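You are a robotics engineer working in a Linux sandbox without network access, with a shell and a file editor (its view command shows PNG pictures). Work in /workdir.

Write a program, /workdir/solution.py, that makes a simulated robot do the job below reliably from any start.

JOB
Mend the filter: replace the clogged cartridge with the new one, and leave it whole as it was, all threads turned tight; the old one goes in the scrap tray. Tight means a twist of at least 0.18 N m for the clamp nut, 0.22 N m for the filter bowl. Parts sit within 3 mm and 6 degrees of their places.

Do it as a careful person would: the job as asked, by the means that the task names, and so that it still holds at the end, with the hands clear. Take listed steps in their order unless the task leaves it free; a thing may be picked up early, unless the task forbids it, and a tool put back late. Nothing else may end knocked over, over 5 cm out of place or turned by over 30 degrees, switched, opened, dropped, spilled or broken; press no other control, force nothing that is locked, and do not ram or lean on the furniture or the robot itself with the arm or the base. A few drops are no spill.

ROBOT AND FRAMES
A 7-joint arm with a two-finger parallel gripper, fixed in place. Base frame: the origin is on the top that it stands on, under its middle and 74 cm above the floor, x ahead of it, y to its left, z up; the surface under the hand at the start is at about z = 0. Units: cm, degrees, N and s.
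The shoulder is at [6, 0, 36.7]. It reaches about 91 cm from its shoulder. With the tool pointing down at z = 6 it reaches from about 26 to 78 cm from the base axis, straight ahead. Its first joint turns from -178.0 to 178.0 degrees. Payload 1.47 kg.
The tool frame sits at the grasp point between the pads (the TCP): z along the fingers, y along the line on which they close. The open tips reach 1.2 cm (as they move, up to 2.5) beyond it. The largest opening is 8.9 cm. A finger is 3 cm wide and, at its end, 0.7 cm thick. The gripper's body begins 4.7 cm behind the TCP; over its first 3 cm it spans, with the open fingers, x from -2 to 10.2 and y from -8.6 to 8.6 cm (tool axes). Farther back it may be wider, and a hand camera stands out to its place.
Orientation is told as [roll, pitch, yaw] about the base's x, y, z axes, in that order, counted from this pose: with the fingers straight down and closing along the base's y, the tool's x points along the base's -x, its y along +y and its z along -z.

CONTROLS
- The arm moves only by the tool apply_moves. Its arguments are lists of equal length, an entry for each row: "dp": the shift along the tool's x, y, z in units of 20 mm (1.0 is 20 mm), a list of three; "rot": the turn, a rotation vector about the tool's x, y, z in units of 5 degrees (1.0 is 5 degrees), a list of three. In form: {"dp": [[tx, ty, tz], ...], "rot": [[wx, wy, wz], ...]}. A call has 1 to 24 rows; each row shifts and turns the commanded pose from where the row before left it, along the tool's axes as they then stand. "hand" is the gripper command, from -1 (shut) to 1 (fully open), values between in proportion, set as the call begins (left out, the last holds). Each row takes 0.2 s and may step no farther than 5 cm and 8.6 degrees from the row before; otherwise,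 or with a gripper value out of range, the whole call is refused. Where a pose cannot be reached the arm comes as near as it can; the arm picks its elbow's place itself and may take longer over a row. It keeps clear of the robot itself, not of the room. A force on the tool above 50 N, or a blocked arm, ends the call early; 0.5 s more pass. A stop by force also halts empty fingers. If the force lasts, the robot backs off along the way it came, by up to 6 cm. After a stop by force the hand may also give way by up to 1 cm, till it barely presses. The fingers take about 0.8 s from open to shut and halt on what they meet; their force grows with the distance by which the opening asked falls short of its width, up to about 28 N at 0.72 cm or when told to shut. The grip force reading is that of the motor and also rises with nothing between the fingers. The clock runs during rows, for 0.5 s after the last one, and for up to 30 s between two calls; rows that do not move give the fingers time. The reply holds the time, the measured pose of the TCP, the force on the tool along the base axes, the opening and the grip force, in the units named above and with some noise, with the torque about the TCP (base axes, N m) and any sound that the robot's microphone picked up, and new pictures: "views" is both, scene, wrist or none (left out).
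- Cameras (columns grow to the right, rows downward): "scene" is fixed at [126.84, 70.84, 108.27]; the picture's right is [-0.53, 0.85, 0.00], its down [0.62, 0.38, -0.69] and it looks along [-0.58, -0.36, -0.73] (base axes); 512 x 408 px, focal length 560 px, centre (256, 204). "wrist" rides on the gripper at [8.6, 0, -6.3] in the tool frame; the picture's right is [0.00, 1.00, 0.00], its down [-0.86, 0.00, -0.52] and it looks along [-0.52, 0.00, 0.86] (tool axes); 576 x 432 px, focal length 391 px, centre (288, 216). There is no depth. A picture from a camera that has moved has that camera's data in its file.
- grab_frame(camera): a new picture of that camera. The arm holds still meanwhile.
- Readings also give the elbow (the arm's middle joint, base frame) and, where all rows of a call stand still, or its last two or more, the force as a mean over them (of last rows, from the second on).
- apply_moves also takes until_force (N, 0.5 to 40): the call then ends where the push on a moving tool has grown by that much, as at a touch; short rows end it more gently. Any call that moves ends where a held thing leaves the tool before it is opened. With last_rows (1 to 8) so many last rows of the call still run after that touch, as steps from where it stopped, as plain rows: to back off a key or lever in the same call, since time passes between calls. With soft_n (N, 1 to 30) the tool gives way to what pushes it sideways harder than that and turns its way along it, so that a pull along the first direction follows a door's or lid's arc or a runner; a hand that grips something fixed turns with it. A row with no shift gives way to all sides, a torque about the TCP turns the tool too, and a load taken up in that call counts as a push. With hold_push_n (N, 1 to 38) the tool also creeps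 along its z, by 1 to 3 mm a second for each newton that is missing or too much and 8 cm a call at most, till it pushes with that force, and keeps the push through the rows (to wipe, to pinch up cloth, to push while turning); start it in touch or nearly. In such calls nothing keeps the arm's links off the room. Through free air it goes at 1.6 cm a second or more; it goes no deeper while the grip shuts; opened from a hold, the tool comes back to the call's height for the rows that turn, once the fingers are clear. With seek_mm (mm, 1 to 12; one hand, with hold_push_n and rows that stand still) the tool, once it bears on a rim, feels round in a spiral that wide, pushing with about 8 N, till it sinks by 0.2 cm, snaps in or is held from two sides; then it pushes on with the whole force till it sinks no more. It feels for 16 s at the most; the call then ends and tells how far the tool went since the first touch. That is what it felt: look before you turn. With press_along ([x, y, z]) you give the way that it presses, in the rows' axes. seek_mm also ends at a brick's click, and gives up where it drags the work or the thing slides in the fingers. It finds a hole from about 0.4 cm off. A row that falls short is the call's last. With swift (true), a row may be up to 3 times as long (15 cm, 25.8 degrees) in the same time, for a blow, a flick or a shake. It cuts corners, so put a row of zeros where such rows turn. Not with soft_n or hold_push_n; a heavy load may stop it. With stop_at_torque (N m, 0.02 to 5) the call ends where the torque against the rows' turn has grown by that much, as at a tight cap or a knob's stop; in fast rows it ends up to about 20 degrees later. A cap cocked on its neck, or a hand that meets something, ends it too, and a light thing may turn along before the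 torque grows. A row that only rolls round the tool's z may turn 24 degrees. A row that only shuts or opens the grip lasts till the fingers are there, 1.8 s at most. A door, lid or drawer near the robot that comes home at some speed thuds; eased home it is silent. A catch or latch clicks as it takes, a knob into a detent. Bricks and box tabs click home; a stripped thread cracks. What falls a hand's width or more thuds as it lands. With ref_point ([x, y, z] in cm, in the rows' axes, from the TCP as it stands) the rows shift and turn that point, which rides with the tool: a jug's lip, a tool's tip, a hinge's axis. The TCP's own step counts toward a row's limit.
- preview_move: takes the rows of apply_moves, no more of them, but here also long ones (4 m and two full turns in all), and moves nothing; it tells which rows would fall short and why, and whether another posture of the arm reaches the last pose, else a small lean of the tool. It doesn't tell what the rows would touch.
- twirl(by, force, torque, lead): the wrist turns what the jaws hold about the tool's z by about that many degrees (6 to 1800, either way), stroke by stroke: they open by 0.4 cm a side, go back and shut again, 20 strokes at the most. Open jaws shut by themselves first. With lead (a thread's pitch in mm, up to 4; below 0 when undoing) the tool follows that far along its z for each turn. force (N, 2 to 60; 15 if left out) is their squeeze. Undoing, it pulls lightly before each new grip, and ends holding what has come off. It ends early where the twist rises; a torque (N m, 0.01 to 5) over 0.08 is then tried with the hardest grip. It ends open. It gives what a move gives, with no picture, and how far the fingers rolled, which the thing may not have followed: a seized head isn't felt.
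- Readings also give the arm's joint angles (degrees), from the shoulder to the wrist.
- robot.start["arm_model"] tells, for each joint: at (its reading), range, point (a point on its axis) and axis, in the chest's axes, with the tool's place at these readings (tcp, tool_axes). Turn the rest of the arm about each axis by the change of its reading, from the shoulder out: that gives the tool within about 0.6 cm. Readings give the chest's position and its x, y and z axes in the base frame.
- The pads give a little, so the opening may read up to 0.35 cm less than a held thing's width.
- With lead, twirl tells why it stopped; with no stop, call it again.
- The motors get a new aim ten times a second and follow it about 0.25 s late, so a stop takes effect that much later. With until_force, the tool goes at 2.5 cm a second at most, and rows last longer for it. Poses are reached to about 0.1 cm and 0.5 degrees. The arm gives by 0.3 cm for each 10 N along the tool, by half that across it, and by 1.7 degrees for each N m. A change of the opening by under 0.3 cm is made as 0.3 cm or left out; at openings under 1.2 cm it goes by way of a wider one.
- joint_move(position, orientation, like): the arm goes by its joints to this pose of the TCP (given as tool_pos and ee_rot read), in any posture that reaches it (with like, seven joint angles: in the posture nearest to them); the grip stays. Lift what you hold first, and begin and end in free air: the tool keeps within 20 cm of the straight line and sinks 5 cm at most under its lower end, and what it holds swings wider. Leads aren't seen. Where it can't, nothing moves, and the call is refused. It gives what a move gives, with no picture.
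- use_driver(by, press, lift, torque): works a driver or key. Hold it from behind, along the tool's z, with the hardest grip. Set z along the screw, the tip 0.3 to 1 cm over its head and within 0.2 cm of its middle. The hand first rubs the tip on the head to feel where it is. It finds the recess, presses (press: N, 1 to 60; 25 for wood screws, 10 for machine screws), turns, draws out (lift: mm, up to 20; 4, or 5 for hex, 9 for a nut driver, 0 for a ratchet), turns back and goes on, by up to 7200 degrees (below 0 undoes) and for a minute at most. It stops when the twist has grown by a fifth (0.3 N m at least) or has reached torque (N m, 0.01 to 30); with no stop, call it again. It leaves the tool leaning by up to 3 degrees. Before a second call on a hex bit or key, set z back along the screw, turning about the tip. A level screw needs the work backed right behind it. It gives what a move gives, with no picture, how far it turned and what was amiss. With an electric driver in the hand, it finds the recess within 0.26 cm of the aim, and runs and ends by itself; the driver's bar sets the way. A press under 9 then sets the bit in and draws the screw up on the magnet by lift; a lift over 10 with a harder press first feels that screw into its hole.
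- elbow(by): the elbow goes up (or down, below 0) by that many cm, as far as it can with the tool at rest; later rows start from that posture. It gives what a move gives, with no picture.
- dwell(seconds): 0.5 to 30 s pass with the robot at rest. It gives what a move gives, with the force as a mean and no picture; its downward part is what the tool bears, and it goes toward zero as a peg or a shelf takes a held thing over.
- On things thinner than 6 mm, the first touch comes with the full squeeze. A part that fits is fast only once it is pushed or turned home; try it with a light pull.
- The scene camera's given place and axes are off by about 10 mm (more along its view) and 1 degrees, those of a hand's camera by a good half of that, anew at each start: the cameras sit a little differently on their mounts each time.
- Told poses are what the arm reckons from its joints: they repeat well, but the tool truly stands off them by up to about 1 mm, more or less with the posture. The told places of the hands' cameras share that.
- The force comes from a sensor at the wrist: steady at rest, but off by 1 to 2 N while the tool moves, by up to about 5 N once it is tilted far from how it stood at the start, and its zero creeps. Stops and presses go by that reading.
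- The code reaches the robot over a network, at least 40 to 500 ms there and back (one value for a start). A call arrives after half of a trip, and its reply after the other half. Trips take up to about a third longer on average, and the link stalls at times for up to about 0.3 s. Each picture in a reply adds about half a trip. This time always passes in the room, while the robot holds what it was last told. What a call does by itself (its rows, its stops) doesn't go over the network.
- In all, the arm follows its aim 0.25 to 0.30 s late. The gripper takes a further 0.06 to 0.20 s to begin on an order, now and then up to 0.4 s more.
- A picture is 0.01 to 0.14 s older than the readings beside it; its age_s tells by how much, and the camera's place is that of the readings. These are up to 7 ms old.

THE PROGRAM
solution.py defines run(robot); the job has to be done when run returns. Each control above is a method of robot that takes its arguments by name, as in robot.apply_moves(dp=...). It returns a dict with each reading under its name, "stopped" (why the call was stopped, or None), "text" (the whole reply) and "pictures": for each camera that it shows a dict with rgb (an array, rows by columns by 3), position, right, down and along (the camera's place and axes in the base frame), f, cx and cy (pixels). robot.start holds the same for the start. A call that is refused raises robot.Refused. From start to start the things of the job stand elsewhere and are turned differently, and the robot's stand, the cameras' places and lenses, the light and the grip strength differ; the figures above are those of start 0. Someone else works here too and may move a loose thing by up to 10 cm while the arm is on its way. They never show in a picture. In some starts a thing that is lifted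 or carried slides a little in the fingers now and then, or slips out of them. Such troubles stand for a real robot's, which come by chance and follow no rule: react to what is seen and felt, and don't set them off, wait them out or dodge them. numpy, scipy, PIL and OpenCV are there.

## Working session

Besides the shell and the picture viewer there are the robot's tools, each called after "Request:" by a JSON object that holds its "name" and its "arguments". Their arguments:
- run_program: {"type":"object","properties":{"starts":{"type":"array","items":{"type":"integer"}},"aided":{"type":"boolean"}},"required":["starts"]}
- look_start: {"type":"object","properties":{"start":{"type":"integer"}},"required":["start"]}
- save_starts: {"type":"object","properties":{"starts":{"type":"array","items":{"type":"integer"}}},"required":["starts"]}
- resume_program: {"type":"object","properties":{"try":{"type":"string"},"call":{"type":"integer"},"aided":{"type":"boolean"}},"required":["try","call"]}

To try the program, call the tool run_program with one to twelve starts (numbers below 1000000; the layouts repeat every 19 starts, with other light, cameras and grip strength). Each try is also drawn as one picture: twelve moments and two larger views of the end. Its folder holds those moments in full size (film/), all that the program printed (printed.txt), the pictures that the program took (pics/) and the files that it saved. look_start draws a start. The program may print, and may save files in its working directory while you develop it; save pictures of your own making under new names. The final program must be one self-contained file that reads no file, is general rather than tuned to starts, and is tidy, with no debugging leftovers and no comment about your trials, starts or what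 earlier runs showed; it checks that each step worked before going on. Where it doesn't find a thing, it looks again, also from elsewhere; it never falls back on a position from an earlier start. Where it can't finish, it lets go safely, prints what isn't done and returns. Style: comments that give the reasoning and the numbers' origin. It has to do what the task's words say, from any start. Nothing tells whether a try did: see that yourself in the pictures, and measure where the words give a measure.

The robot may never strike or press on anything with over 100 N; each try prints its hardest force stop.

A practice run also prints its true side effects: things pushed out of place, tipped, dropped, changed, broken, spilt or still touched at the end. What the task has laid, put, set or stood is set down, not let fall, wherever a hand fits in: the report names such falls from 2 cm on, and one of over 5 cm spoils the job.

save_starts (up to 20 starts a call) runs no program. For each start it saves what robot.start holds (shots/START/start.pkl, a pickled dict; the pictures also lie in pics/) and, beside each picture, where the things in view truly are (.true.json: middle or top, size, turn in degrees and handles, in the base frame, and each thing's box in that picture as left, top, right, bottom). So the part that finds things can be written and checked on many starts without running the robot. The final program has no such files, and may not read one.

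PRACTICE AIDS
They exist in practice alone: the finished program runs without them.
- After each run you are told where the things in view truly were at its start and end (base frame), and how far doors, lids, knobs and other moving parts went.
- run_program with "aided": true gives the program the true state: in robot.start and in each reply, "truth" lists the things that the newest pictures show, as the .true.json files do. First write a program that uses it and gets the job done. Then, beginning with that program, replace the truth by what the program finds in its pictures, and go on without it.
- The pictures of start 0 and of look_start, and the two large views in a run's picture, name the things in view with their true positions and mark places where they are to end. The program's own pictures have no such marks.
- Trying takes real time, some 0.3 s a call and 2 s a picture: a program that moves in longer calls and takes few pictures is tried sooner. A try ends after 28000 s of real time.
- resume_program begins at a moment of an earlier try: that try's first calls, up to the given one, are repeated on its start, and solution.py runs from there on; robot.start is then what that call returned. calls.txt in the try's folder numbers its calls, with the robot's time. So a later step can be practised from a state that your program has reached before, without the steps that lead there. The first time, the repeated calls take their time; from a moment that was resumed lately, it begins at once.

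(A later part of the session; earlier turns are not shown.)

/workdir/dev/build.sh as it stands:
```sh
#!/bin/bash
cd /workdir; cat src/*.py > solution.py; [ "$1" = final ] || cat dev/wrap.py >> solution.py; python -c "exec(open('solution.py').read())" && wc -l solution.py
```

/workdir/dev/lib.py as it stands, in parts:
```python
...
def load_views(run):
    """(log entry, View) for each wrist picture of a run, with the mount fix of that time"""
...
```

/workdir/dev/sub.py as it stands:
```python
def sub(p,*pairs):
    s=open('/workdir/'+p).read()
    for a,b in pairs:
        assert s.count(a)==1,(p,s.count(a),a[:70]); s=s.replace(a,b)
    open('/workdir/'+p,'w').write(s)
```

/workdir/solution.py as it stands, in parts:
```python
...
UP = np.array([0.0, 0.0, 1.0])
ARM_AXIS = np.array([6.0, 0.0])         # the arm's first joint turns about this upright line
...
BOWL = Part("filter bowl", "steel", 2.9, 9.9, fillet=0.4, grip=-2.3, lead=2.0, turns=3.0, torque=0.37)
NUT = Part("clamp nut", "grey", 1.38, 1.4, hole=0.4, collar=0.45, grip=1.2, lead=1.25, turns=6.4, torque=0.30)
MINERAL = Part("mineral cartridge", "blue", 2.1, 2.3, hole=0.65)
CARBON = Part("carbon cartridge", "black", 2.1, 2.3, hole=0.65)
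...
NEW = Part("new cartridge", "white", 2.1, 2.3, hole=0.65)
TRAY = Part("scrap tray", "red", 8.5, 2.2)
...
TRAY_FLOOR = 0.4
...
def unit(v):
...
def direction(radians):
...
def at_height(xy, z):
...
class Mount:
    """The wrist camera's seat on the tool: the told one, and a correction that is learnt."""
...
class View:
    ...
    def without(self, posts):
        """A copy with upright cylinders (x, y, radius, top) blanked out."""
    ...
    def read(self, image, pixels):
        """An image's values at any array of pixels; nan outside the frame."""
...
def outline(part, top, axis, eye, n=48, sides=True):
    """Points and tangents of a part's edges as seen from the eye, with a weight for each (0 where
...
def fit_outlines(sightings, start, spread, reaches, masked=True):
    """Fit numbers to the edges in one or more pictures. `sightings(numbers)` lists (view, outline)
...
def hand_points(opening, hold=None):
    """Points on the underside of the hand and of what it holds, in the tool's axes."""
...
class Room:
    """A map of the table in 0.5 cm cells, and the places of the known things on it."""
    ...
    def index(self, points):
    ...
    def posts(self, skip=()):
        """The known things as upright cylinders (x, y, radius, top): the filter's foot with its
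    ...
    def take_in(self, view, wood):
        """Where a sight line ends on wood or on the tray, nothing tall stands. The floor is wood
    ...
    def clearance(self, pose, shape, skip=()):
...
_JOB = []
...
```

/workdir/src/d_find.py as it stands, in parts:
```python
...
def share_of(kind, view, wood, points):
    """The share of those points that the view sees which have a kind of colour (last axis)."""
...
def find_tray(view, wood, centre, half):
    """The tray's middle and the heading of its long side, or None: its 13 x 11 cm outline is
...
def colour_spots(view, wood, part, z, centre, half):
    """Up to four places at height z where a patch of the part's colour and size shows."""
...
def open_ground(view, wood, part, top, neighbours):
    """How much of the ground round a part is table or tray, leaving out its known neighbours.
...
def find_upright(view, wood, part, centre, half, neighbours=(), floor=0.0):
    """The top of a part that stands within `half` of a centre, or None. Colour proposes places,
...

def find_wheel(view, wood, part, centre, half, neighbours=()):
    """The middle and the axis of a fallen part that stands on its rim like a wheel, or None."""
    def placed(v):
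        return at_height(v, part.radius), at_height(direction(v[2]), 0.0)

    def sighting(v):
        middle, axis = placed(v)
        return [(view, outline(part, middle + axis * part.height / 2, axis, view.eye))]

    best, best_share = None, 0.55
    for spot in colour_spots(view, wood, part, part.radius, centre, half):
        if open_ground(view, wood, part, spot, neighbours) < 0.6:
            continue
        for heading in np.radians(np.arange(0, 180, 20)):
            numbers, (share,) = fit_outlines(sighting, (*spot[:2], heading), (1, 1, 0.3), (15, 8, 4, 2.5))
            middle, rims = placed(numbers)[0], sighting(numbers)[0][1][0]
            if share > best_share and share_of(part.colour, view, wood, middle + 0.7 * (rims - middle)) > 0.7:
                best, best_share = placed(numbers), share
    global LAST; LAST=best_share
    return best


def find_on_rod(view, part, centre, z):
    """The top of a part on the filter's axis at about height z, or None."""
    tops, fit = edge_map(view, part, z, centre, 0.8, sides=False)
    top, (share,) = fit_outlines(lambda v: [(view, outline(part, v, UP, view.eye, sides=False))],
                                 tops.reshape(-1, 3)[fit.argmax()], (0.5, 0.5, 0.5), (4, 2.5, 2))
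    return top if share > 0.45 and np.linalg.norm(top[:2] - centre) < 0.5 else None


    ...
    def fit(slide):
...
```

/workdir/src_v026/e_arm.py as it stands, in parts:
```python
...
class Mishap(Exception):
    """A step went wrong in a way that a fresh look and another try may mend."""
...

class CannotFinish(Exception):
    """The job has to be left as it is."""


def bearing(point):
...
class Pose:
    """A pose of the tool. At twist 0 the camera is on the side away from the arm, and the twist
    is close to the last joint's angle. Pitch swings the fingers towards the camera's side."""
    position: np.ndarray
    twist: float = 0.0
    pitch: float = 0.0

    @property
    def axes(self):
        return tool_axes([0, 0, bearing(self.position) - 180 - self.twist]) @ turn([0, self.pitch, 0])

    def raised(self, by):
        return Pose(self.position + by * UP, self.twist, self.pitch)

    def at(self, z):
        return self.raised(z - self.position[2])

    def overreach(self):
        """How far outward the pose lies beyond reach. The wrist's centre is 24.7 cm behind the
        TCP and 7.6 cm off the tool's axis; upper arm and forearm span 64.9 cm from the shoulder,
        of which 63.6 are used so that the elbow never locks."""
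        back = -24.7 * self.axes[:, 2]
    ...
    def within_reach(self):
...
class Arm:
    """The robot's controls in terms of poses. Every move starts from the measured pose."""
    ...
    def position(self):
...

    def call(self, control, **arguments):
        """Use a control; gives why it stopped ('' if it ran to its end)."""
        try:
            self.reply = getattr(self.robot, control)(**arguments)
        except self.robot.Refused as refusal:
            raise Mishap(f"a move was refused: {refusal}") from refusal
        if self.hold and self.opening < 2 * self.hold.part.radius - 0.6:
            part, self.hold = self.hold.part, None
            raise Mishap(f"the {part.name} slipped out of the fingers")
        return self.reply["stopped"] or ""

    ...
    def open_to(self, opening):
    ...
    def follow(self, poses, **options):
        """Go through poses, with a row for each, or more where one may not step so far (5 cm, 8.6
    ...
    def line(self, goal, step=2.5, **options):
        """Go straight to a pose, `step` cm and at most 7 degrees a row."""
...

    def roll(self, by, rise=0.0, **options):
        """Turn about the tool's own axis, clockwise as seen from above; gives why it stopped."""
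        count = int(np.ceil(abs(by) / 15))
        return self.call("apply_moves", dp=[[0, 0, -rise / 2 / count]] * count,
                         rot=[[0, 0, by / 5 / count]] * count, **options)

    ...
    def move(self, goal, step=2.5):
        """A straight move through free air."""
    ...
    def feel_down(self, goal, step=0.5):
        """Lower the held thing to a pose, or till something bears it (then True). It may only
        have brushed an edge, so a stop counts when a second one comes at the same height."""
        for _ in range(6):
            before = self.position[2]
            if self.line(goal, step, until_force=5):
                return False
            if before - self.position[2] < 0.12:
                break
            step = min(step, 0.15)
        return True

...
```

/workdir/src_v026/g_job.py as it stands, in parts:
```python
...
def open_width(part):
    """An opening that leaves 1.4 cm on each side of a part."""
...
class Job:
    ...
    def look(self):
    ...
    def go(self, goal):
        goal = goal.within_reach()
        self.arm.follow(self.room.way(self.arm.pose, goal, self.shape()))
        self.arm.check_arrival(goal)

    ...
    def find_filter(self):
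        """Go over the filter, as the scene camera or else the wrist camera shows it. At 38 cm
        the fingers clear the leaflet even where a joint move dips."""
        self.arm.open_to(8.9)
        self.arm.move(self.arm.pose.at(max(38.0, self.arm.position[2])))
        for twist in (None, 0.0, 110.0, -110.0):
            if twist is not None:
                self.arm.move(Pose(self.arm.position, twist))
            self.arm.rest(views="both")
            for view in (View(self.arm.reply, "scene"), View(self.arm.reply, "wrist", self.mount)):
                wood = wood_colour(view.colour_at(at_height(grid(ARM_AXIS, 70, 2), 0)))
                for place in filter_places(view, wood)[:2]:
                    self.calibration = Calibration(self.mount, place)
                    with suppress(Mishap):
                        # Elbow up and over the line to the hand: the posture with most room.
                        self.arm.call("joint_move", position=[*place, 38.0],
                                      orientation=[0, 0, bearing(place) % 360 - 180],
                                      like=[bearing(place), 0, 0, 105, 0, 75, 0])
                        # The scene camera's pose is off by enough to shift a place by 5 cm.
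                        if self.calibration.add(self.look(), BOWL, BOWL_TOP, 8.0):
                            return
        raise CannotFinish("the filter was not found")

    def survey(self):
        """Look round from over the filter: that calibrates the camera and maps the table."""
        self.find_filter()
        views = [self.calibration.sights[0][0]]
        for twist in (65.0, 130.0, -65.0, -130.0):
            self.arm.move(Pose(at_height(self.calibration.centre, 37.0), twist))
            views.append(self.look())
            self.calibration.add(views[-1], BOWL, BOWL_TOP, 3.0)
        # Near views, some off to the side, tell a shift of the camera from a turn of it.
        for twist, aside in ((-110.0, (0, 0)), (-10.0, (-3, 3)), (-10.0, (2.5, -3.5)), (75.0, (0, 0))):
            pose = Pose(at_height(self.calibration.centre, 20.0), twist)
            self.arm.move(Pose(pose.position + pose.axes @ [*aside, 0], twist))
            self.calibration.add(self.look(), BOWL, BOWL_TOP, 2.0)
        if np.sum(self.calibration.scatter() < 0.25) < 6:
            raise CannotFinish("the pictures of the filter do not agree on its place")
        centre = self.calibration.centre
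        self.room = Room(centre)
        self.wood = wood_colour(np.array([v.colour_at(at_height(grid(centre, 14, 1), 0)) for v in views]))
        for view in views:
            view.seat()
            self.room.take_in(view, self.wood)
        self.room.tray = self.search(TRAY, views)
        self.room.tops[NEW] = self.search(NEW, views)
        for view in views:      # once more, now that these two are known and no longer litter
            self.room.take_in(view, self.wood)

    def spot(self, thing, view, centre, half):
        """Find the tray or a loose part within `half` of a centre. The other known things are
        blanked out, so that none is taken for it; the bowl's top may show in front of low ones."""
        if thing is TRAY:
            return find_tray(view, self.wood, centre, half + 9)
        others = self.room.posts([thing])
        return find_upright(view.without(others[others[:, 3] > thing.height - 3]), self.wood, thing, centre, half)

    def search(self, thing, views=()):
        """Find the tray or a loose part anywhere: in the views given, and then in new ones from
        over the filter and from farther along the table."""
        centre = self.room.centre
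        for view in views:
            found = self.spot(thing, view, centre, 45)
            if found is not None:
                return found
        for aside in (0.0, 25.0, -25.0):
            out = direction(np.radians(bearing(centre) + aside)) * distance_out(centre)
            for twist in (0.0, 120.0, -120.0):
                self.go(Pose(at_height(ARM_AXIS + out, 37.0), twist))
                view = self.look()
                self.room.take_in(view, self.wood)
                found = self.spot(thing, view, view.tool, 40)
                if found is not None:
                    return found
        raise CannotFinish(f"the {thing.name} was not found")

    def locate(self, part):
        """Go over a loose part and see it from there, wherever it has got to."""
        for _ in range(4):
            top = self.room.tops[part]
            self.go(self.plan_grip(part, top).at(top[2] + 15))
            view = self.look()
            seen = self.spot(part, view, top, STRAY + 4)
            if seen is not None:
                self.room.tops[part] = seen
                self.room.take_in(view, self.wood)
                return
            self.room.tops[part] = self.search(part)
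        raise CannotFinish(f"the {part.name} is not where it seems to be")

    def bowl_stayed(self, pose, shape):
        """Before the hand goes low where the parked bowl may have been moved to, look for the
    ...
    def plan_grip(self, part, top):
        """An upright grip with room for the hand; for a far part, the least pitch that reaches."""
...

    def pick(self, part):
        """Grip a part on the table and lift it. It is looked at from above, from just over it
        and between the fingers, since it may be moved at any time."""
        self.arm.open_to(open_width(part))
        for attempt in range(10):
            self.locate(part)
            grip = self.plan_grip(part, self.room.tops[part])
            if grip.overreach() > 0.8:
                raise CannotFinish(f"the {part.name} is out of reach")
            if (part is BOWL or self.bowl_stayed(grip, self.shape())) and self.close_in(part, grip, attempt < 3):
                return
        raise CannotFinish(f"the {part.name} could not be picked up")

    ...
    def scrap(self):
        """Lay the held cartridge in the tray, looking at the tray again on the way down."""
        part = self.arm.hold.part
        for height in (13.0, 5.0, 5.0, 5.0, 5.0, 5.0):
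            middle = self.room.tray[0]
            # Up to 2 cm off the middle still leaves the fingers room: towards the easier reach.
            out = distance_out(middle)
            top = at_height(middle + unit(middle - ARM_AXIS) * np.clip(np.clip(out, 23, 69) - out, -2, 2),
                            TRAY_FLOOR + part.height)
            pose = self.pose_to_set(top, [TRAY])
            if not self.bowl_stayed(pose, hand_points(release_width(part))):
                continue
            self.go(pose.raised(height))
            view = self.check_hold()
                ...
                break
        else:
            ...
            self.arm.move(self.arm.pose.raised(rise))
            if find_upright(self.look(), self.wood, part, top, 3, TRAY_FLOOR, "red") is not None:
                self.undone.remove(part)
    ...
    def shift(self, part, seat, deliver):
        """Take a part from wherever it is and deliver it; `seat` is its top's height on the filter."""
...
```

```bash
cd /workdir && python - <<'E'
exec(open('dev/sub.py').read())
s=open('src/d_find.py').read()
a=s.index('def find_wheel'); b=s.index('def find_on_rod')
s=s[:a]+'''def find_wheels(view, wood, part, centre, half, neighbours):
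    """The ways in which a fallen part may stand on its rim like a wheel: for each, how well it
    fits the picture, its middle and its axis."""
    def placed(v):
        return at_height(v, part.radius), at_height(direction(v[2]), 0.0)

    def rims(v):
        middle, axis = placed(v)
        return outline(part, middle + axis * part.height / 2, axis, view.eye)

    for spot in colour_spots(view, wood, part, part.radius, centre, half):
        if open_ground(view, wood, part, spot, neighbours) < 0.6:
            continue
        for heading in np.radians(np.arange(0, 180, 15)):
            numbers, (share,) = fit_outlines(lambda v: [(view, rims(v))], (*spot[:2], heading),
                                             (1, 1, 0.3), (15, 8, 4, 2.5))
            middle, axis = placed(numbers)
            if share > 0.55 and share_of(part.colour, view, wood, 0.3 * middle + 0.7 * rims(numbers)[0]) > 0.7:
                yield share, middle, axis


'''+s[b:]
open('src/d_find.py','w').write(s)
sub('src/e_arm.py',
("""    def call(self, control, **arguments):""",
'''    @property
    def wrist_flipped(self):
        """Low down near the base the wrist passes through its straight posture, and may come out
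        turned over. The last joint then lies far from the twist and soon meets its stop."""
        return abs(self.reply["joint angles"][6] - self.pose.twist) > 80

    def call(self, control, **arguments):'''),
("""    def roll(self, by, rise=0.0, **options):""",
'''    def swing_to(self, point):
        """Go by the joints, to twist 0 with the elbow up and over the line to the hand: the
        posture with most room."""
        self.call("joint_move", position=list(point), orientation=[0, 0, bearing(point) % 360 - 180],
                  like=[bearing(point), 0, 0, 105, 0, 75, 0])

    def roll(self, by, rise=0.0, **options):'''))
sub('src/g_job.py',
("""        goal = goal.within_reach()
        self.arm.follow(""","""        if self.arm.wrist_flipped:
            self.arm.line(self.arm.pose.at(44.0).within_reach())
            self.arm.swing_to(self.arm.position)
        goal = goal.within_reach()
        self.arm.follow("""),
("""                        # Elbow up and over the line to the hand: the posture with most room.
                        self.arm.call("joint_move", position=[*place, 38.0],
                                      orientation=[0, 0, bearing(place) % 360 - 180],
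                                      like=[bearing(place), 0, 0, 105, 0, 75, 0])
""","""                        self.arm.swing_to(at_height(place, 38.0))
"""),
("""        \"\"\"Find the tray or a loose part within `half` of a centre. The other known things are
        blanked out, so that none is taken for it; the bowl's top may show in front of low ones.\"\"\"
        if thing is TRAY:
            return find_tray(view, self.wood, centre, half + 9)
        others = self.room.posts([thing])
        return find_upright(view.without(others[others[:, 3] > thing.height - 3]), self.wood, thing, centre, half)
""","""        \"\"\"Find the tray or a loose part within `half` of a centre. The other known things are
        blanked out, so that none is taken for it (the bowl's top may show in front of low ones).
        Failing that the whole picture counts, as the part may lie close against one of them.\"\"\"
        if thing is TRAY:
            return find_tray(view, self.wood, centre, half + 9)
        others = self.room.posts([thing])
        for picture in (view.without(others[others[:, 3] > thing.height - 3]), view):
            top = find_upright(picture, self.wood, thing, centre, half, others)
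            if top is not None:
                return top
        return None

    def spot_wheel(self, part, views, centre, half):
        \"\"\"The middle and axis of a small part that has fallen onto its rim, or None.\"\"\"
        if part in (BOWL, TRAY):
            return None
        others = self.room.posts([part])
        fits = [fit for view in views for fit in find_wheels(view.without(others), self.wood, part, centre, half, others)]
        return max(fits, key=lambda fit: fit[0])[1:] if fits else None
"""),
("""        centre = self.room.centre
        for view in views:
            found = self.spot(thing, view, centre, 45)
""","""        centre, views = self.room.centre, list(views)
        for view in views:
            found = self.spot(thing, view, centre, 45)
"""),
("""                view = self.look()
                self.room.take_in(view, self.wood)
                found = self.spot(thing, view, view.tool, 40)
                if found is not None:
                    return found
        raise CannotFinish(f"the {thing.name} was not found")
""","""                views.append(self.look())
                self.room.take_in(views[-1], self.wood)
                found = self.spot(thing, views[-1], self.arm.position, 40)
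                if found is not None:
                    return found
        wheel = self.spot_wheel(thing, views, centre, 50)
        if wheel is None:
            raise CannotFinish(f"the {thing.name} was not found")
        return at_height(wheel[0], thing.height)
"""),
("""        for _ in range(4):
            top = self.room.tops[part]
            self.go(self.plan_grip""","""        for _ in range(6):
            top = self.room.tops[part]
            self.go(self.plan_grip"""),
("""                return
            self.room.tops[part] = self.search(part)
        raise CannotFinish(f"the {part.name} is not where it seems to be")
""","""                return
            wheel = self.spot_wheel(part, [view], top, 3)
            if wheel is None:
                self.room.tops[part] = self.search(part)
            else:
                self.room.tops[part] = at_height(wheel[0], 2 * part.radius)
                self.room.take_in(view, self.wood)
                self.topple(part, *wheel)
        raise CannotFinish(f"the {part.name} is not where it seems to be")
"""),
("""    def pick(self, part):
""","""    def topple(self, part, middle, axis):
        \"\"\"Tip a part that stands on its rim onto a face, towards the side with more room. A corner
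        of the shut fingers pushes it at 0.7 of its height, where it goes over after 1.7 cm.\"\"\"
        def landing(way):
            return middle + way * (part.height / 2 + part.radius) - part.radius * UP

        way = max((axis, -axis), key=lambda way: self.room.clearance(Pose(landing(way)), np.zeros((1, 3)), [part]))
        pose = self.plan_grip(part, at_height(middle - 3.0 * way, part.height))
        tips = np.array([(x, y, 2.5) for x in (-1.5, 1.5) for y in (-0.7, 0.7)]) @ pose.axes.T
        touch = middle - way * part.height / 2 - tips[np.argmax(tips @ way)]
        start = replace(pose, position=at_height(touch - 1.2 * way, 1.4 * part.radius - tips[:, 2].min()))
        self.room.tops[part] = at_height(middle, part.height)
        if self.bowl_stayed(start, hand_points(0.0)):
            self.arm.open_to(0.0)
            self.go(start.raised(4.0))
            if self.arm.line(start, 1.0, until_force=5):
                self.arm.line(replace(start, position=start.position + 3.6 * way), 0.3, until_force=5)
                self.room.tops[part] = at_height(landing(way), part.height)
            self.arm.move(self.arm.pose.raised(4.0))
            self.arm.open_to(open_width(part))

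    def pick(self, part):
"""),
("""top, 3, TRAY_FLOOR, "red")""","""top, 3, floor=TRAY_FLOOR)"""))
E
dev/build.sh && cat >> solution.py <<'E'
def _run(robot):
    job = Job.__new__(Job); job.arm = arm = Arm(robot); _JOB.append(job); job.mount = type('M',(),{'fix':np.zeros(6)})
    print(arm.wrist_flipped, arm.pose, arm.reply['joint angles'])
    for z in (20, 28, 36, 44):
        arm.line(arm.pose.at(z).within_reach()); print(arm.pose, arm.reply['joint angles'], arm.reply['ee_rot'], arm.reply['elbow'], arm.reply['stopped'])
    arm.swing_to(arm.position); print(arm.wrist_flipped, arm.pose, arm.reply['joint angles'], arm.reply['stopped'])
E
grep -n "^ *259\b" runs/027_start15/calls.txt | head -2; sed -n 255,262p runs/027_start15/calls.txt | cut -c1-150
```

```text
1638 solution.py
259:259 516.2 s apply_moves
255 510.5 s apply_moves
256 512.2 s apply_moves
257 513.5 s apply_moves
258 514.3 s apply_moves
259 516.2 s apply_moves
260 519.9 s apply_moves
261 521.2 s apply_moves
262 522.4 s apply_moves
```

Request:
{"name": "resume_program", "arguments": {"try": "027_start15", "call": 259, "aided": true}}

```text
start 15: the program ran to its end; ended at 522 s after 5 calls; force stops 0; side effects: none; picture: runs/028_start15/film.png
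truly, at the start (base frame, cm): new cartridge middle [11.0, -57.1, 1.2], turned 119.0 degrees; filter bowl middle [19.5, -50.0, 8.4], turned 90.0 degrees; scrap top [15.4, -17.5, 0.4], turned 115.0 degrees; scrap tray middle [15.4, -17.5, 1.1], turned 115.0 degrees
truly, at the end (base frame, cm): new cartridge middle [11.0, -57.1, 1.2], turned 119.0 degrees; carbon cartridge middle [16.9, -63.0, 1.2], turned 115.0 degrees; mineral cartridge middle [6.4, -65.0, 1.2], turned -82.0 degrees; clamp nut middle [30.5, -59.5, 0.7], turned -145.0 degrees; filter bowl middle [27.4, -35.4, 5.0], turned 52.0 degrees; clogged cartridge middle [16.3, -19.2, 1.6], turned 148.0 degrees; scrap top [15.4, -17.5, 0.4], turned 115.0 degrees; scrap tray middle [15.4, -17.5, 1.1], turned 115.0 degrees
True Pose(position=array([ 16.41, -19.36,  13.72]), twist=np.float64(-15.23331027100835), pitch=np.float64(0.10000137079126398)) [12.5, 20.7, -88.3, 153.5, -138.7, -32.8, 114.5]
Pose(position=array([ 16.47, -19.33,  19.97]), twist=np.float64(-14.956979052556676), pitch=np.float64(0.20000274156582498)) [35.3, 27.5, -113.0, 150.8, -144.2, -46.3, 119.9] [0.3, 0.2, 133.4] [18.31, 2.81, 63.58] None
Pose(position=array([ 16.44, -19.37,  28.03]), twist=np.float64(-15.17701629693704), pitch=np.float64(0.20000121846596736)) [42.2, 35.7, -126.9, 144.2, -148.1, -63.1, 120.2] [-0.2, 0.2, 133.5] [19.61, 6.71, 62.3] None
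Pose(position=array([ 16.41, -19.4 ,  36.02]), twist=np.float64(-15.182782978692671), pitch=np.float64(0.20000121846596738)) [43.1, 39.0, -134.3, 134.2, -152.2, -77.0, 121.3] [-0.2, 0.2, 133.4] [19.91, 7.91, 61.82] None
Pose(position=array([ 16.46, -19.41,  43.99]), twist=np.float64(-15.078837374548016), pitch=np.float64(0.20000274156582498)) [41.0, 38.8, -138.0, 121.4, -155.2, -89.2, 122.4] [0.3, 0.2, 133.4] [19.91, 7.39, 62.0] None
180],
    ~~~~~~~~~^^^^^^^^^^^^^^^^^^^^^^^^^^^^^^^^^^^^^^^^^^^^^^^^^^^^^^^^^^^^^^^^^^^^^^^^^^^^^^^^^^^^
              like=[bearing(point), 0, 0, 105, 0, 75, 0])
              ^^^^^^^^^^^^^^^^^^^^^^^^^^^^^^^^^^^^^^^^^^^
  File "solution.py", line 668, in call
    raise Mishap(f"a move was refused: {refusal}") from refusal
<run_path>.Mishap: a move was refused: it found no way there; nothing moved
```

```bash
cd /workdir && dev/build.sh && cat >> solution.py <<'E'
def _run(robot):
    job = Job.__new__(Job); job.arm = arm = Arm(robot); _JOB.append(job); job.mount = type('M',(),{'fix':np.zeros(6)})
    b = bearing(arm.position)
    for z in (20, 28, 36):
        arm.line(arm.pose.at(z).within_reach()); print(arm.reply['joint angles'])
        for out, zz, pitch in ((22,z,0),(35,z,0),(50,z,0),(50,38,0),(60,38,0),(40,48,0),(40,38,30),(45,40,45),(55,40,45),(60,45,60),(70,45,60)):
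            p = Pose(at_height(ARM_AXIS + out*direction(np.radians(b)), zz), 0.0, pitch)
            rpy = Rotation.from_matrix(p.axes @ np.diag([-1.,1,-1])).as_euler('xyz', degrees=True)
            try:
                arm.call('joint_move', position=list(p.position), orientation=list(rpy), like=[b,0,0,105,0,75-pitch,0])
                print('OK', z, out, zz, pitch, arm.reply['joint angles'], arm.reply['time']); return
            except Mishap as e: print('no', z, out, zz, pitch, str(e)[20:50])
E
```

```text
1638 solution.py
```

Request:
{"name": "resume_program", "arguments": {"try": "027_start15", "call": 259, "aided": false}}

```text
start 15: the program ran to its end; ended at 523 s after 2 calls; force stops 0; side effects: none; picture: runs/029_start15/film.png
truly, at the start (base frame, cm): new cartridge middle [11.0, -57.1, 1.2], turned 119.0 degrees; filter bowl middle [19.5, -50.0, 8.4], turned 90.0 degrees; scrap top [15.4, -17.5, 0.4], turned 115.0 degrees; scrap tray middle [15.4, -17.5, 1.1], turned 115.0 degrees
truly, at the end (base frame, cm): new cartridge middle [11.0, -57.1, 1.2], turned 119.0 degrees; carbon cartridge middle [16.9, -63.0, 1.2], turned 115.0 degrees; mineral cartridge middle [6.4, -65.0, 1.2], turned -82.0 degrees; clamp nut middle [30.5, -59.5, 0.7], turned -145.0 degrees; filter bowl middle [27.4, -35.4, 5.0], turned 52.0 degrees; clogged cartridge middle [16.3, -19.2, 1.6], turned 148.0 degrees; scrap top [15.4, -17.5, 0.4], turned 115.0 degrees; scrap tray middle [15.4, -17.5, 1.1], turned 115.0 degrees; leaflet middle [-7.9, -39.8, 13.3], turned 81.0 degrees
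[35.3, 27.5, -113.0, 150.8, -144.2, -46.3, 119.9]
OK 20 22 20 0 [-14.2, -64.6, -55.7, 170.8, -52.5, 70.2, 39.3] 522.5
```

```bash
cd /workdir && dev/build.sh && cat >> solution.py <<'E'
def _run(robot):
    job = Job.__new__(Job); job.arm = arm = Arm(robot); _JOB.append(job); job.mount = type('M',(),{'fix':np.zeros(6)})
    b = bearing(arm.position)
    for z in (36, 32, 28, 24, 20):
        arm.line(arm.pose.at(z).within_reach()); print(arm.reply['joint angles'])
        for out, zz, pitch in ((45,38,0),(22,38,0),(60,38,0),(22,z,0)):
            p = Pose(at_height(ARM_AXIS + out*direction(np.radians(b)), zz), 0.0, pitch)
            try:
                arm.swing_to(p.position)
                print('OK', z, out, zz, pitch, arm.reply['joint angles'], arm.reply['time']); return
            except Mishap as e: print('no', z, out, zz, pitch, str(e)[20:50])
E
```

```text
1638 solution.py
```

Request:
{"name": "resume_program", "arguments": {"try": "027_start15", "call": 259, "aided": false}}

```text
start 15: the program ran to its end; ended at 525 s after 2 calls; force stops 0; side effects: none; picture: runs/030_start15/film.png
truly, at the start (base frame, cm): new cartridge middle [11.0, -57.1, 1.2], turned 119.0 degrees; filter bowl middle [19.5, -50.0, 8.4], turned 90.0 degrees; scrap top [15.4, -17.5, 0.4], turned 115.0 degrees; scrap tray middle [15.4, -17.5, 1.1], turned 115.0 degrees
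truly, at the end (base frame, cm): new cartridge middle [11.0, -57.1, 1.2], turned 119.0 degrees; carbon cartridge middle [16.9, -63.0, 1.2], turned 115.0 degrees; mineral cartridge middle [6.4, -65.0, 1.2], turned -82.0 degrees; clamp nut middle [30.5, -59.5, 0.7], turned -145.0 degrees; filter bowl middle [27.4, -35.4, 5.0], turned 52.0 degrees; clogged cartridge middle [16.3, -19.2, 1.6], turned 148.0 degrees; scrap top [15.4, -17.5, 0.4], turned 115.0 degrees
[43.4, 39.6, -134.4, 134.4, -152.2, -77.0, 121.5]
OK 36 45 38 0 [-57.7, -5.2, -3.7, 113.9, -0.6, 71.5, 0.6] 525.1
```

```bash
cd /workdir && python - <<'E'
exec(open('dev/sub.py').read())
sub('src/e_arm.py',
('''class CannotFinish(Exception):''','''class Refusal(Mishap):
    """The robot would not make a move, and has not stirred."""


class CannotFinish(Exception):'''),
('raise Mishap(f"a move was refused','raise Refusal(f"a move was refused'))
sub('src/g_job.py',
("""        if self.arm.wrist_flipped:
            self.arm.line(self.arm.pose.at(44.0).within_reach())
            self.arm.swing_to(self.arm.position)
""","""        for z in (36.0, 28.0, 20.0):        # high up is safest, but the swing back is shorter lower down
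            if self.arm.wrist_flipped:
                self.arm.line(self.arm.pose.at(z).within_reach())
                with suppress(Refusal):
                    self.arm.swing_to(at_height(ARM_AXIS + 45 * unit(self.arm.position[:2] - ARM_AXIS), 38.0))
"""))
E
cat > dev/embed.py <<'E'
# usage: embed.py RUN CALL PART  -> appends a harness that restores the job's state and re-picks PART
exec(open('/workdir/dev/lib.py').read())
import base64, zlib
run, call, name = sys.argv[1], int(sys.argv[2]), sys.argv[3]
V = load_views(run); L = pickle.load(open(run+'/log.pkl','rb'))
class Fake:
    Refused = RuntimeError
    def __init__(s): s.start = V[0][0]; s.k = 0; s.by = {d['n']: d for d, v in V}
    def __getattr__(s, n):
        def f(**kw):
            s.k += 1; return s.by.get(s.k, L[s.k])
        return f
from PIL import Image
sc = sorted(glob.glob(run+'/pics/*scene.png')); 
for d, f in zip([d for d, v in V if 'scene' in d['pictures']], sc): d['pictures']['scene']['rgb'] = np.array(Image.open(f).convert('RGB'))
job = Job(Fake()); job.survey()
tops = {}
for d in L[:call+1]:
    for t in d.get('truth') or []:
        if 'centre' in t and np.linalg.norm(np.array(t['centre'][:2]) - job.room.centre) > 3: tops[t['name']] = t['centre'][:2]
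        else: tops.pop(t['name'], None)
tops[name] = L[call]['tool_pos'][:2]; tops.pop('clogged cartridge', None)
st = dict(place=job.mount.place, axes=job.mount.axes, fix=L[call]['fix'], centre=job.room.centre, wood=job.wood, tray=job.room.tray, low=job.room.low, littered=job.room.littered, votes=job.room.votes.astype(np.float16), tops=tops)
print('''
import base64, zlib
def _run(robot):
    st = _pk.loads(zlib.decompress(base64.b64decode(%r)))
    job = Job.__new__(Job); job.arm = Arm(robot); _JOB.append(job)
    job.mount = Mount.__new__(Mount); job.mount.place, job.mount.axes, job.mount.fix = st['place'], st['axes'], st['fix']
    job.room = Room(st['centre']); job.wood = st['wood']; r = job.room
    r.tray, r.low, r.littered, r.votes = st['tray'], st['low'], st['littered'], st['votes'].astype(float)
    parts = {p.name: p for p in (BOWL, NUT, MINERAL, CARBON, NEW)}
    r.tops = {parts[n]: at_height(c, parts[n].height) for n, c in st['tops'].items() if n in parts}
    job.fitted, job.undone = {}, set()
    job.shift(parts[%r], 9.0, job.park)
''' % (base64.b64encode(zlib.compress(pickle.dumps(st))), name))
E
for s in 11 9 1 4 10; do grep -B2 "DROP" runs/027_start$s/trace.txt | grep "#" | tail -1 | cut -c1-100; done
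dev/build.sh; python dev/embed.py runs/027_start11 169 "mineral cartridge" >> solution.py; tail -c 700 solution.py
```

```text
  #169 2 hand=-1.00 views=both t406 p[43.62 4.13 23.01] r[0.10 0.40] J7 -63 w0.00 g23 F[0.00 0.40 -0
      #368 2 hand=-1.00 views=both t678 p[57.79 26.48 24.54] r[0.00 0.10] J7 10 w0.00 g23 F[0.50 -0.
    #340 2 hand=-1.00 views=both t611 p[23.67 -51.60 24.74] r[-0.20 0.00] J7 27 w0.00 g21 F[0.10 0.1
    #335 2 hand=-1.00 views=both t703 p[25.26 40.32 8.60] r[0.00 0.40] J7 -10 w0.00 g23 F[0.20 0.30 
    #444 2 hand=-1.00 views=both t844 p[42.67 28.42 18.55] r[-0.30 -0.10] J7 25 w0.00 g22 F[0.10 0.4
1644 solution.py
ySmGmQB1ywACmQjA3My+1KDEH3cmu52M0vh7qd3cQaJXbEfi6NbW0VA8AN8o16Q==')))
    job = Job.__new__(Job); job.arm = Arm(robot); _JOB.append(job)
    job.mount = Mount.__new__(Mount); job.mount.place, job.mount.axes, job.mount.fix = st['place'], st['axes'], st['fix']
    job.room = Room(st['centre']); job.wood = st['wood']; r = job.room
    r.tray, r.low, r.littered, r.votes = st['tray'], st['low'], st['littered'], st['votes'].astype(float)
    parts = {p.name: p for p in (BOWL, NUT, MINERAL, CARBON, NEW)}
    r.tops = {parts[n]: at_height(c, parts[n].height) for n, c in st['tops'].items() if n in parts}
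    job.fitted, job.undone = {}, set()
    job.shift(parts['mineral cartridge'], 9.0, job.park)
```

Request:
{"name": "resume_program", "arguments": {"try": "027_start11", "call": 169, "aided": true}}

```text
start 11: the program ran to its end; ended at 617 s after 73 calls; force stops 0; side effects: none; picture: runs/031_start11/film.png
truly, at the start (base frame, cm): new cartridge middle [52.0, 5.3, 1.2], turned -48.0 degrees; filter bowl middle [55.0, -9.5, 8.4], turned 0.0 degrees; scrap top [73.3, -1.5, 0.4], turned 0.0 degrees
truly, at the end (base frame, cm): new cartridge middle [52.0, 5.3, 1.2], turned -48.0 degrees; carbon cartridge middle [55.0, -9.5, 7.9], turned 0.0 degrees; mineral cartridge middle [35.4, 6.5, 2.0], turned 65.0 degrees; clamp nut middle [68.0, -16.0, 0.7], turned -127.0 degrees; filter bowl middle [39.0, -14.0, 5.0], turned -65.0 degrees; clogged cartridge middle [55.0, -9.5, 5.6], turned 0.0 degrees; scrap top [73.3, -1.5, 0.4], turned 0.0 degrees; leaflet middle [68.2, 26.0, 13.3], turned 1.0 degrees; scrap tray middle [73.3, -1.5, 1.1], turned 0.0 degrees
 fn(*a, **k)
             ~~^^^^^^^^^
  File "solution.py", line 1185, in pick
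    self.locate(part)
    ~~~~~~~~~~~^^^^^^
  File "solution.py", line 1619, in g
    try: r = fn(*a, **k)
             ~~^^^^^^^^^
  File "solution.py", line 1133, in locate
    raise CannotFinish(f"the {part.name} is not where it seems to be")
<run_path>.CannotFinish: the mineral cartridge is not where it seems to be
```

```bash
cd /workdir && cut -c1-190 runs/031_start11/trace.txt | head -60
```

```text
>pick  mineral
  #1 3 hand=0.60 t409 p[43.65 4.13 23.01] r[0.10 0.40] J7 -63 w7.05 g0 F[-0.10 0.30 -0.80] M0.00  
  >locate  mineral
    #2 7  t411 p[43.63 4.12 17.34] r[0.20 0.00] J7 -30 w7.05 g0 F[0.00 -0.10 -0.60] M0.00  
    #3 1 views=wrist t412 p[43.61 4.14 17.32] r[0.20 0.10] J7 -30 w7.05 g0 F[0.00 -0.10 -0.80] M0.00  
       T mineral c[46.30 2.10 2.10] tilt 90 z[-0.10 4.30] inhand [0.94 3.19 14.08]
    =find_upright(mineral) None
    =find_upright(mineral) None
    >spot_wheel  mineral [V] [43.62 4.13 2.30] 3
      =find_wheels(mineral) <generator object find_wheels at 0x7f6b59f076e0>
    >topple  mineral [46.31 2.15 2.10] [-0.84 0.54 0.00]
      >bowl_stayed  P([49.01 -0.61 5.44] -90 0) [..38]
        #4 8  t417 p[49.04 -0.60 23.99] r[-0.30 -0.40] J7 -90 w7.05 g0 F[-0.20 0.30 -0.50] M0.02  
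        #5 1 views=wrist t418 p[49.06 -0.61 23.99] r[-0.30 -0.40] J7 -90 w7.05 g0 F[-0.40 0.30 -0.90] M0.01  
           T mineral c[46.30 2.10 2.10] tilt 90 z[-0.10 4.30] inhand [2.82 -2.69 20.74]
        =find_upright(bowl) None
        =find_upright(bowl) None
        >locate  bowl
          #6 17  t423 p[39.05 -14.04 24.85] r[-0.20 -0.10] J7 -4 w7.05 g0 F[-0.30 0.10 -0.90] M0.00  
          #7 1 views=wrist t424 p[39.06 -14.02 24.85] r[-0.20 -0.10] J7 -4 w7.05 g0 F[-0.20 0.20 -0.80] M0.00  
             T mineral c[46.30 2.10 2.10] tilt 90 z[-0.10 4.30] inhand [0.40 -17.59 21.66]
             T filter c[39.00 -14.00 5.00] tilt 0 z[0.00 9.90] inhand [-0.04 0.06 14.90]
          =find_upright(bowl) [39.03 -13.98 9.90]
      #8 3 hand=-1.00 t426 p[39.06 -14.02 24.84] r[-0.20 -0.10] J7 -4 w0.00 g21 F[-0.20 0.20 -0.80] M0.00  
      #9 18  t431 p[48.90 -0.55 9.37] r[0.00 0.20] J7 -77 w0.00 g21 F[-0.30 0.10 -1.00] M0.00  
      #10 4 until_force=5 t433 p[49.14 -0.66 5.48] r[-0.10 -0.30] J7 -73 w0.00 g21 F[-0.40 0.30 -0.80] M0.00  
      #11 13 until_force=5 t437 p[45.95 1.28 5.49] r[0.20 0.20] J7 -71 w0.00 g21 F[-0.10 0.10 -0.80] M0.00  
      #12 2  t438 p[45.87 1.33 9.44] r[0.20 0.20] J7 -77 w0.00 g21 F[-0.10 0.10 -1.20] M0.01  
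      #13 3 hand=0.60 t441 p[45.91 1.29 9.42] r[0.20 0.20] J7 -77 w7.12 g0 F[-0.20 0.00 -1.10] M0.01  
    #14 8  t443 p[43.63 4.01 17.36] r[-0.30 -0.30] J7 -30 w7.12 g0 F[0.00 0.30 -0.80] M0.00  
    #15 1 views=wrist t444 p[43.67 3.98 17.35] r[-0.30 -0.30] J7 -31 w7.12 g0 F[-0.10 -0.10 -0.90] M-0.01  
       T mineral c[44.10 3.00 2.00] tilt 90 z[-0.50 4.60] inhand [-0.15 1.12 14.20]
    =find_upright(mineral) None
    =find_upright(mineral) None
    >spot_wheel  mineral [V] [43.57 3.90 2.30] 3
      =find_wheels(mineral) <generator object find_wheels at 0x7f6b59f076e0>
    >topple  mineral [44.03 3.02 2.10] [-0.92 0.38 0.00]
      >bowl_stayed  P([47.51 3.13 5.44] -60 0) [..38]
      #16 3 hand=-1.00 t449 p[43.67 3.98 17.34] r[-0.30 -0.30] J7 -31 w0.00 g15 F[0.00 -0.30 -0.80] M-0.01  
      #17 5  t450 p[47.49 3.11 9.43] r[0.30 -0.20] J7 -47 w0.00 g14 F[-0.30 0.30 -0.40] M0.00  
      #18 4 until_force=5 t453 p[47.50 3.17 5.42] r[-0.10 -0.10] J7 -43 w0.00 g15 F[-0.40 0.20 -0.90] M0.00  
      #19 12 until_force=5 t456 p[44.13 4.43 5.43] r[0.00 0.40] J7 -42 w0.00 g15 F[-0.20 0.00 -0.70] M0.00  
      #20 2  t458 p[44.10 4.47 9.45] r[0.00 0.40] J7 -48 w0.00 g14 F[-0.50 0.00 -0.80] M0.00  
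      #21 3 hand=0.60 t460 p[44.15 4.45 9.43] r[0.00 0.40] J7 -48 w7.12 g0 F[-0.30 -0.10 -0.70] M0.00  
    #22 11  t463 p[41.02 4.34 17.22] r[0.20 -0.20] J7 -48 w7.12 g0 F[-0.40 0.10 -0.30] M0.01  
    #23 1 views=wrist t464 p[41.02 4.34 17.32] r[0.10 -0.30] J7 -49 w7.12 g0 F[-0.20 0.10 -0.80] M0.00  
       T mineral c[41.90 3.80 2.00] tilt 90 z[-0.50 4.60] inhand [0.19 1.00 14.17]
    =find_upright(mineral) None
    =find_upright(mineral) None
    >spot_wheel  mineral [V] [41.02 4.26 2.30] 3
      =find_wheels(mineral) <generator object find_wheels at 0x7f6b59f076e0>
    >topple  mineral [41.79 3.80 2.10] [-0.93 0.36 0.00]
      >bowl_stayed  P([45.61 3.21 5.44] -30 0) [..38]
        #24 3  t468 p[45.63 3.14 23.96] r[-0.10 0.20] J7 -34 w7.12 g0 F[0.10 0.10 -0.70] M0.00  
        #25 1 views=wrist t469 p[45.64 3.18 23.97] r[-0.10 0.30] J7 -34 w7.12 g0 F[0.00 0.00 -0.70] M0.00  
           T mineral c[41.90 3.80 2.00] tilt 90 z[-0.50 4.60] inhand [-2.84 -2.59 20.81]
        =find_upright(bowl) None
        =find_upright(bowl) None
        >locate  bowl
          #26 9  t472 p[39.04 -14.08 25.00] r[0.00 0.10] J7 -6 w7.12 g0 F[-0.30 0.40 -0.70] M0.01  
```

```bash
cd /workdir && python - <<'E'
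exec(open('dev/sub.py').read())
sub('src/g_job.py',
("""        of the shut fingers pushes it at 0.7 of its height, where it goes over after 1.7 cm.\"\"\"""",
"""        of the shut fingers pushes it at 0.7 of its height and rises with it as it tips: under a
        level push, friction holds the face down and the part only slides.\"\"\""""),
("""                self.arm.line(replace(start, position=start.position + 3.6 * way), 0.3, until_force=5)
""","""                path = [start.position + push * way + np.clip(0.4 * (push - 1.0), 0, 0.6) * part.radius * UP
                        for push in np.arange(0.3, 4.0, 0.3)]
                self.arm.follow([replace(start, position=point) for point in path], until_force=5)
"""))
E
dev/build.sh; python dev/embed.py runs/027_start11 169 "mineral cartridge" >> solution.py
```

```text
1647 solution.py
```

Request:
{"name": "resume_program", "arguments": {"try": "027_start11", "call": 169, "aided": true}}

```text
start 11: the program ran to its end; ended at 546 s after 53 calls; force stops 0; side effects: none; picture: runs/032_start11/film.png
truly, at the start (base frame, cm): new cartridge middle [52.0, 5.3, 1.2], turned -48.0 degrees; filter bowl middle [55.0, -9.5, 8.4], turned 0.0 degrees; scrap top [73.3, -1.5, 0.4], turned 0.0 degrees
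truly, at the end (base frame, cm): new cartridge middle [52.0, 5.3, 1.2], turned -48.0 degrees; carbon cartridge middle [55.0, -9.5, 7.9], turned 0.0 degrees; mineral cartridge middle [42.1, 3.9, 2.0], turned 65.0 degrees; clamp nut middle [68.0, -16.0, 0.7], turned -127.0 degrees; filter bowl middle [39.0, -14.0, 5.0], turned -65.0 degrees; clogged cartridge middle [55.0, -9.5, 5.6], turned 0.0 degrees; scrap top [73.3, -1.5, 0.4], turned 0.0 degrees; leaflet middle [68.2, 26.0, 13.3], turned 1.0 degrees; scrap tray middle [73.3, -1.5, 1.1], turned 0.0 degrees
 fn(*a, **k)
             ~~^^^^^^^^^
  File "solution.py", line 1188, in pick
    self.locate(part)
    ~~~~~~~~~~~^^^^^^
  File "solution.py", line 1622, in g
    try: r = fn(*a, **k)
             ~~^^^^^^^^^
  File "solution.py", line 1133, in locate
    raise CannotFinish(f"the {part.name} is not where it seems to be")
<run_path>.CannotFinish: the mineral cartridge is not where it seems to be
```

```bash
cd /workdir && grep -v "find_\|>" runs/032_start11/trace.txt | cut -c1-170 | sed -n 8,50p
```

```text
          #6 17  t424 p[39.07 -14.04 24.85] r[0.00 -0.10] J7 -4 w7.05 g0 F[-0.30 0.30 -0.70] M0.01  
          #7 1 views=wrist t425 p[39.10 -14.01 24.84] r[0.00 -0.10] J7 -4 w7.05 g0 F[-0.20 0.30 -0.70] M0.01  
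             T mineral c[46.30 2.10 2.10] tilt 90 z[-0.10 4.30] inhand [0.46 -17.64 21.59]
             T filter c[39.00 -14.00 5.00] tilt 0 z[0.00 9.90] inhand [-0.07 0.03 14.89]
      #8 3 hand=-1.00 t427 p[39.06 -13.99 24.84] r[0.00 -0.10] J7 -4 w0.00 g21 F[-0.30 0.40 -0.60] M0.00  
      #9 18  t432 p[49.02 -0.60 9.36] r[0.20 0.10] J7 -76 w0.00 g21 F[-1.00 0.30 -0.70] M0.00  
      #10 4 until_force=5 t434 p[49.03 -0.65 5.50] r[-0.10 -0.30] J7 -72 w0.00 g21 F[-0.30 0.40 -0.70] M0.00  
      #11 13 until_force=5 t438 p[45.66 1.48 6.65] r[0.30 0.10] J7 -72 w0.00 g21 F[-0.10 0.30 -0.80] M0.00  
      #12 2  t439 p[45.62 1.48 10.64] r[-0.30 -0.10] J7 -78 w0.00 g21 F[-0.20 0.40 -0.80] M-0.01  
      #13 3 hand=0.60 t441 p[45.66 1.49 10.62] r[-0.30 -0.10] J7 -78 w7.12 g0 F[-0.20 0.20 -1.00] M0.00  
    #14 9  t444 p[43.60 3.87 17.36] r[0.00 0.30] J7 -31 w7.12 g0 F[0.00 0.00 -1.10] M-0.01  
    #15 1 views=wrist t445 p[43.60 3.86 17.33] r[-0.10 0.20] J7 -31 w7.12 g0 F[0.00 0.00 -1.10] M0.00  
       T mineral c[45.50 2.40 2.00] tilt 90 z[-0.50 4.60] inhand [0.63 2.32 14.18]
      #16 3 hand=-1.00 t450 p[43.60 3.85 17.33] r[-0.10 0.20] J7 -31 w0.00 g15 F[0.00 0.10 -1.00] M0.00  
      #17 7  t452 p[47.94 -0.17 9.41] r[-0.20 -0.10] J7 -61 w0.00 g16 F[-0.20 -0.30 -0.70] M0.00  
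      #18 4 until_force=5 t455 p[47.91 -0.34 5.45] r[-0.20 -0.10] J7 -58 w0.00 g15 F[-0.30 0.00 -0.70] M0.01  
      #19 13 until_force=5 t458 p[44.38 1.54 6.69] r[0.50 0.20] J7 -57 w0.00 g15 F[-0.30 0.10 -0.80] M0.00  
      #20 2  t460 p[44.41 1.53 10.68] r[-0.10 0.40] J7 -65 w0.00 g14 F[-0.40 0.30 -0.70] M0.00  
      #21 3 hand=0.60 t462 p[44.43 1.52 10.67] r[-0.10 0.40] J7 -65 w7.12 g0 F[-0.40 0.10 -0.80] M0.00  
    #22 6  t464 p[42.59 4.05 17.29] r[0.10 -0.20] J7 -32 w7.12 g0 F[-0.30 -0.30 -1.40] M-0.01  
    #23 1 views=wrist t465 p[42.63 4.01 17.29] r[0.00 -0.20] J7 -32 w7.12 g0 F[-0.10 -0.20 -0.90] M0.01  
       T mineral c[44.80 2.70 2.00] tilt 90 z[-0.50 4.60] inhand [1.03 2.34 14.14]
      #24 3 hand=-1.00 t470 p[42.63 4.01 17.28] r[0.00 -0.20] J7 -32 w0.00 g22 F[-0.20 -0.20 -1.00] M0.01  
      #25 7  t472 p[47.26 0.07 9.44] r[-0.10 -0.10] J7 -61 w0.00 g22 F[-0.10 0.30 -0.90] M0.00  
      #26 5 until_force=5 t475 p[47.15 0.04 5.48] r[-0.10 -0.10] J7 -55 w0.00 g22 F[-0.50 0.40 -0.90] M0.00  
      #27 13 until_force=5 t478 p[43.76 1.75 6.62] r[0.40 0.20] J7 -55 w0.00 g22 F[-0.10 0.00 -0.40] M0.00  
      #28 2  t480 p[43.68 1.80 10.67] r[-0.20 0.30] J7 -64 w0.00 g22 F[-0.30 0.20 -0.80] M0.00  
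      #29 3 hand=0.60 t482 p[43.70 1.79 10.65] r[-0.20 0.30] J7 -64 w7.12 g0 F[-0.30 0.10 -0.90] M0.00  
    #30 4  t484 p[41.90 4.28 17.31] r[0.10 0.10] J7 -49 w7.12 g0 F[0.00 0.20 -1.20] M0.00  
    #31 1 views=wrist t485 p[41.93 4.25 17.30] r[0.10 0.10] J7 -49 w7.12 g0 F[-0.20 0.10 -1.10] M0.00  
       T mineral c[44.00 3.10 2.00] tilt 90 z[-0.50 4.60] inhand [0.35 2.31 14.15]
      #32 3 hand=-1.00 t490 p[41.93 4.24 17.30] r[0.10 0.10] J7 -48 w0.00 g23 F[-0.10 -0.30 -1.00] M0.00  
      #33 10  t493 p[47.40 3.08 9.41] r[-0.20 -0.20] J7 -45 w0.00 g23 F[-0.40 -0.30 -0.90] M0.01  
      #34 4 until_force=5 t496 p[47.31 3.08 5.45] r[-0.10 -0.20] J7 -40 w0.00 g22 F[-0.10 -0.20 -0.60] M0.00  
      #35 13 until_force=5 t499 p[43.89 4.87 6.71] r[0.30 0.10] J7 -40 w0.00 g23 F[-0.10 0.00 -0.90] M0.01  
      #36 2  t500 p[43.81 4.78 10.65] r[0.00 0.20] J7 -48 w0.00 g22 F[-0.10 0.00 -0.40] M0.00  
      #37 3 hand=0.60 t503 p[43.85 4.79 10.73] r[0.00 0.20] J7 -48 w7.12 g0 F[-0.40 -0.10 -0.90] M0.01  
    #38 9  t506 p[41.02 4.65 17.30] r[0.10 -0.10] J7 -50 w7.12 g0 F[-0.20 0.00 -0.50] M-0.01  
    #39 1 views=wrist t507 p[41.01 4.62 17.30] r[0.20 -0.10] J7 -50 w7.12 g0 F[-0.20 0.10 -0.50] M0.00  
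       T mineral c[43.30 3.40 2.00] tilt 90 z[-0.50 4.60] inhand [0.45 2.51 14.16]
      #40 3 hand=-1.00 t512 p[41.01 4.62 17.29] r[0.20 -0.10] J7 -50 w0.00 g21 F[-0.10 0.20 -0.60] M0.00  
      #41 10  t514 p[46.94 3.09 9.29] r[-0.50 -0.10] J7 -28 w0.00 g20 F[0.20 0.10 -0.40] M0.01  
      #42 4 until_force=5 t517 p[46.88 3.18 5.48] r[0.50 0.00] J7 -21 w0.00 g21 F[-0.40 0.20 -1.10] M0.01  
```

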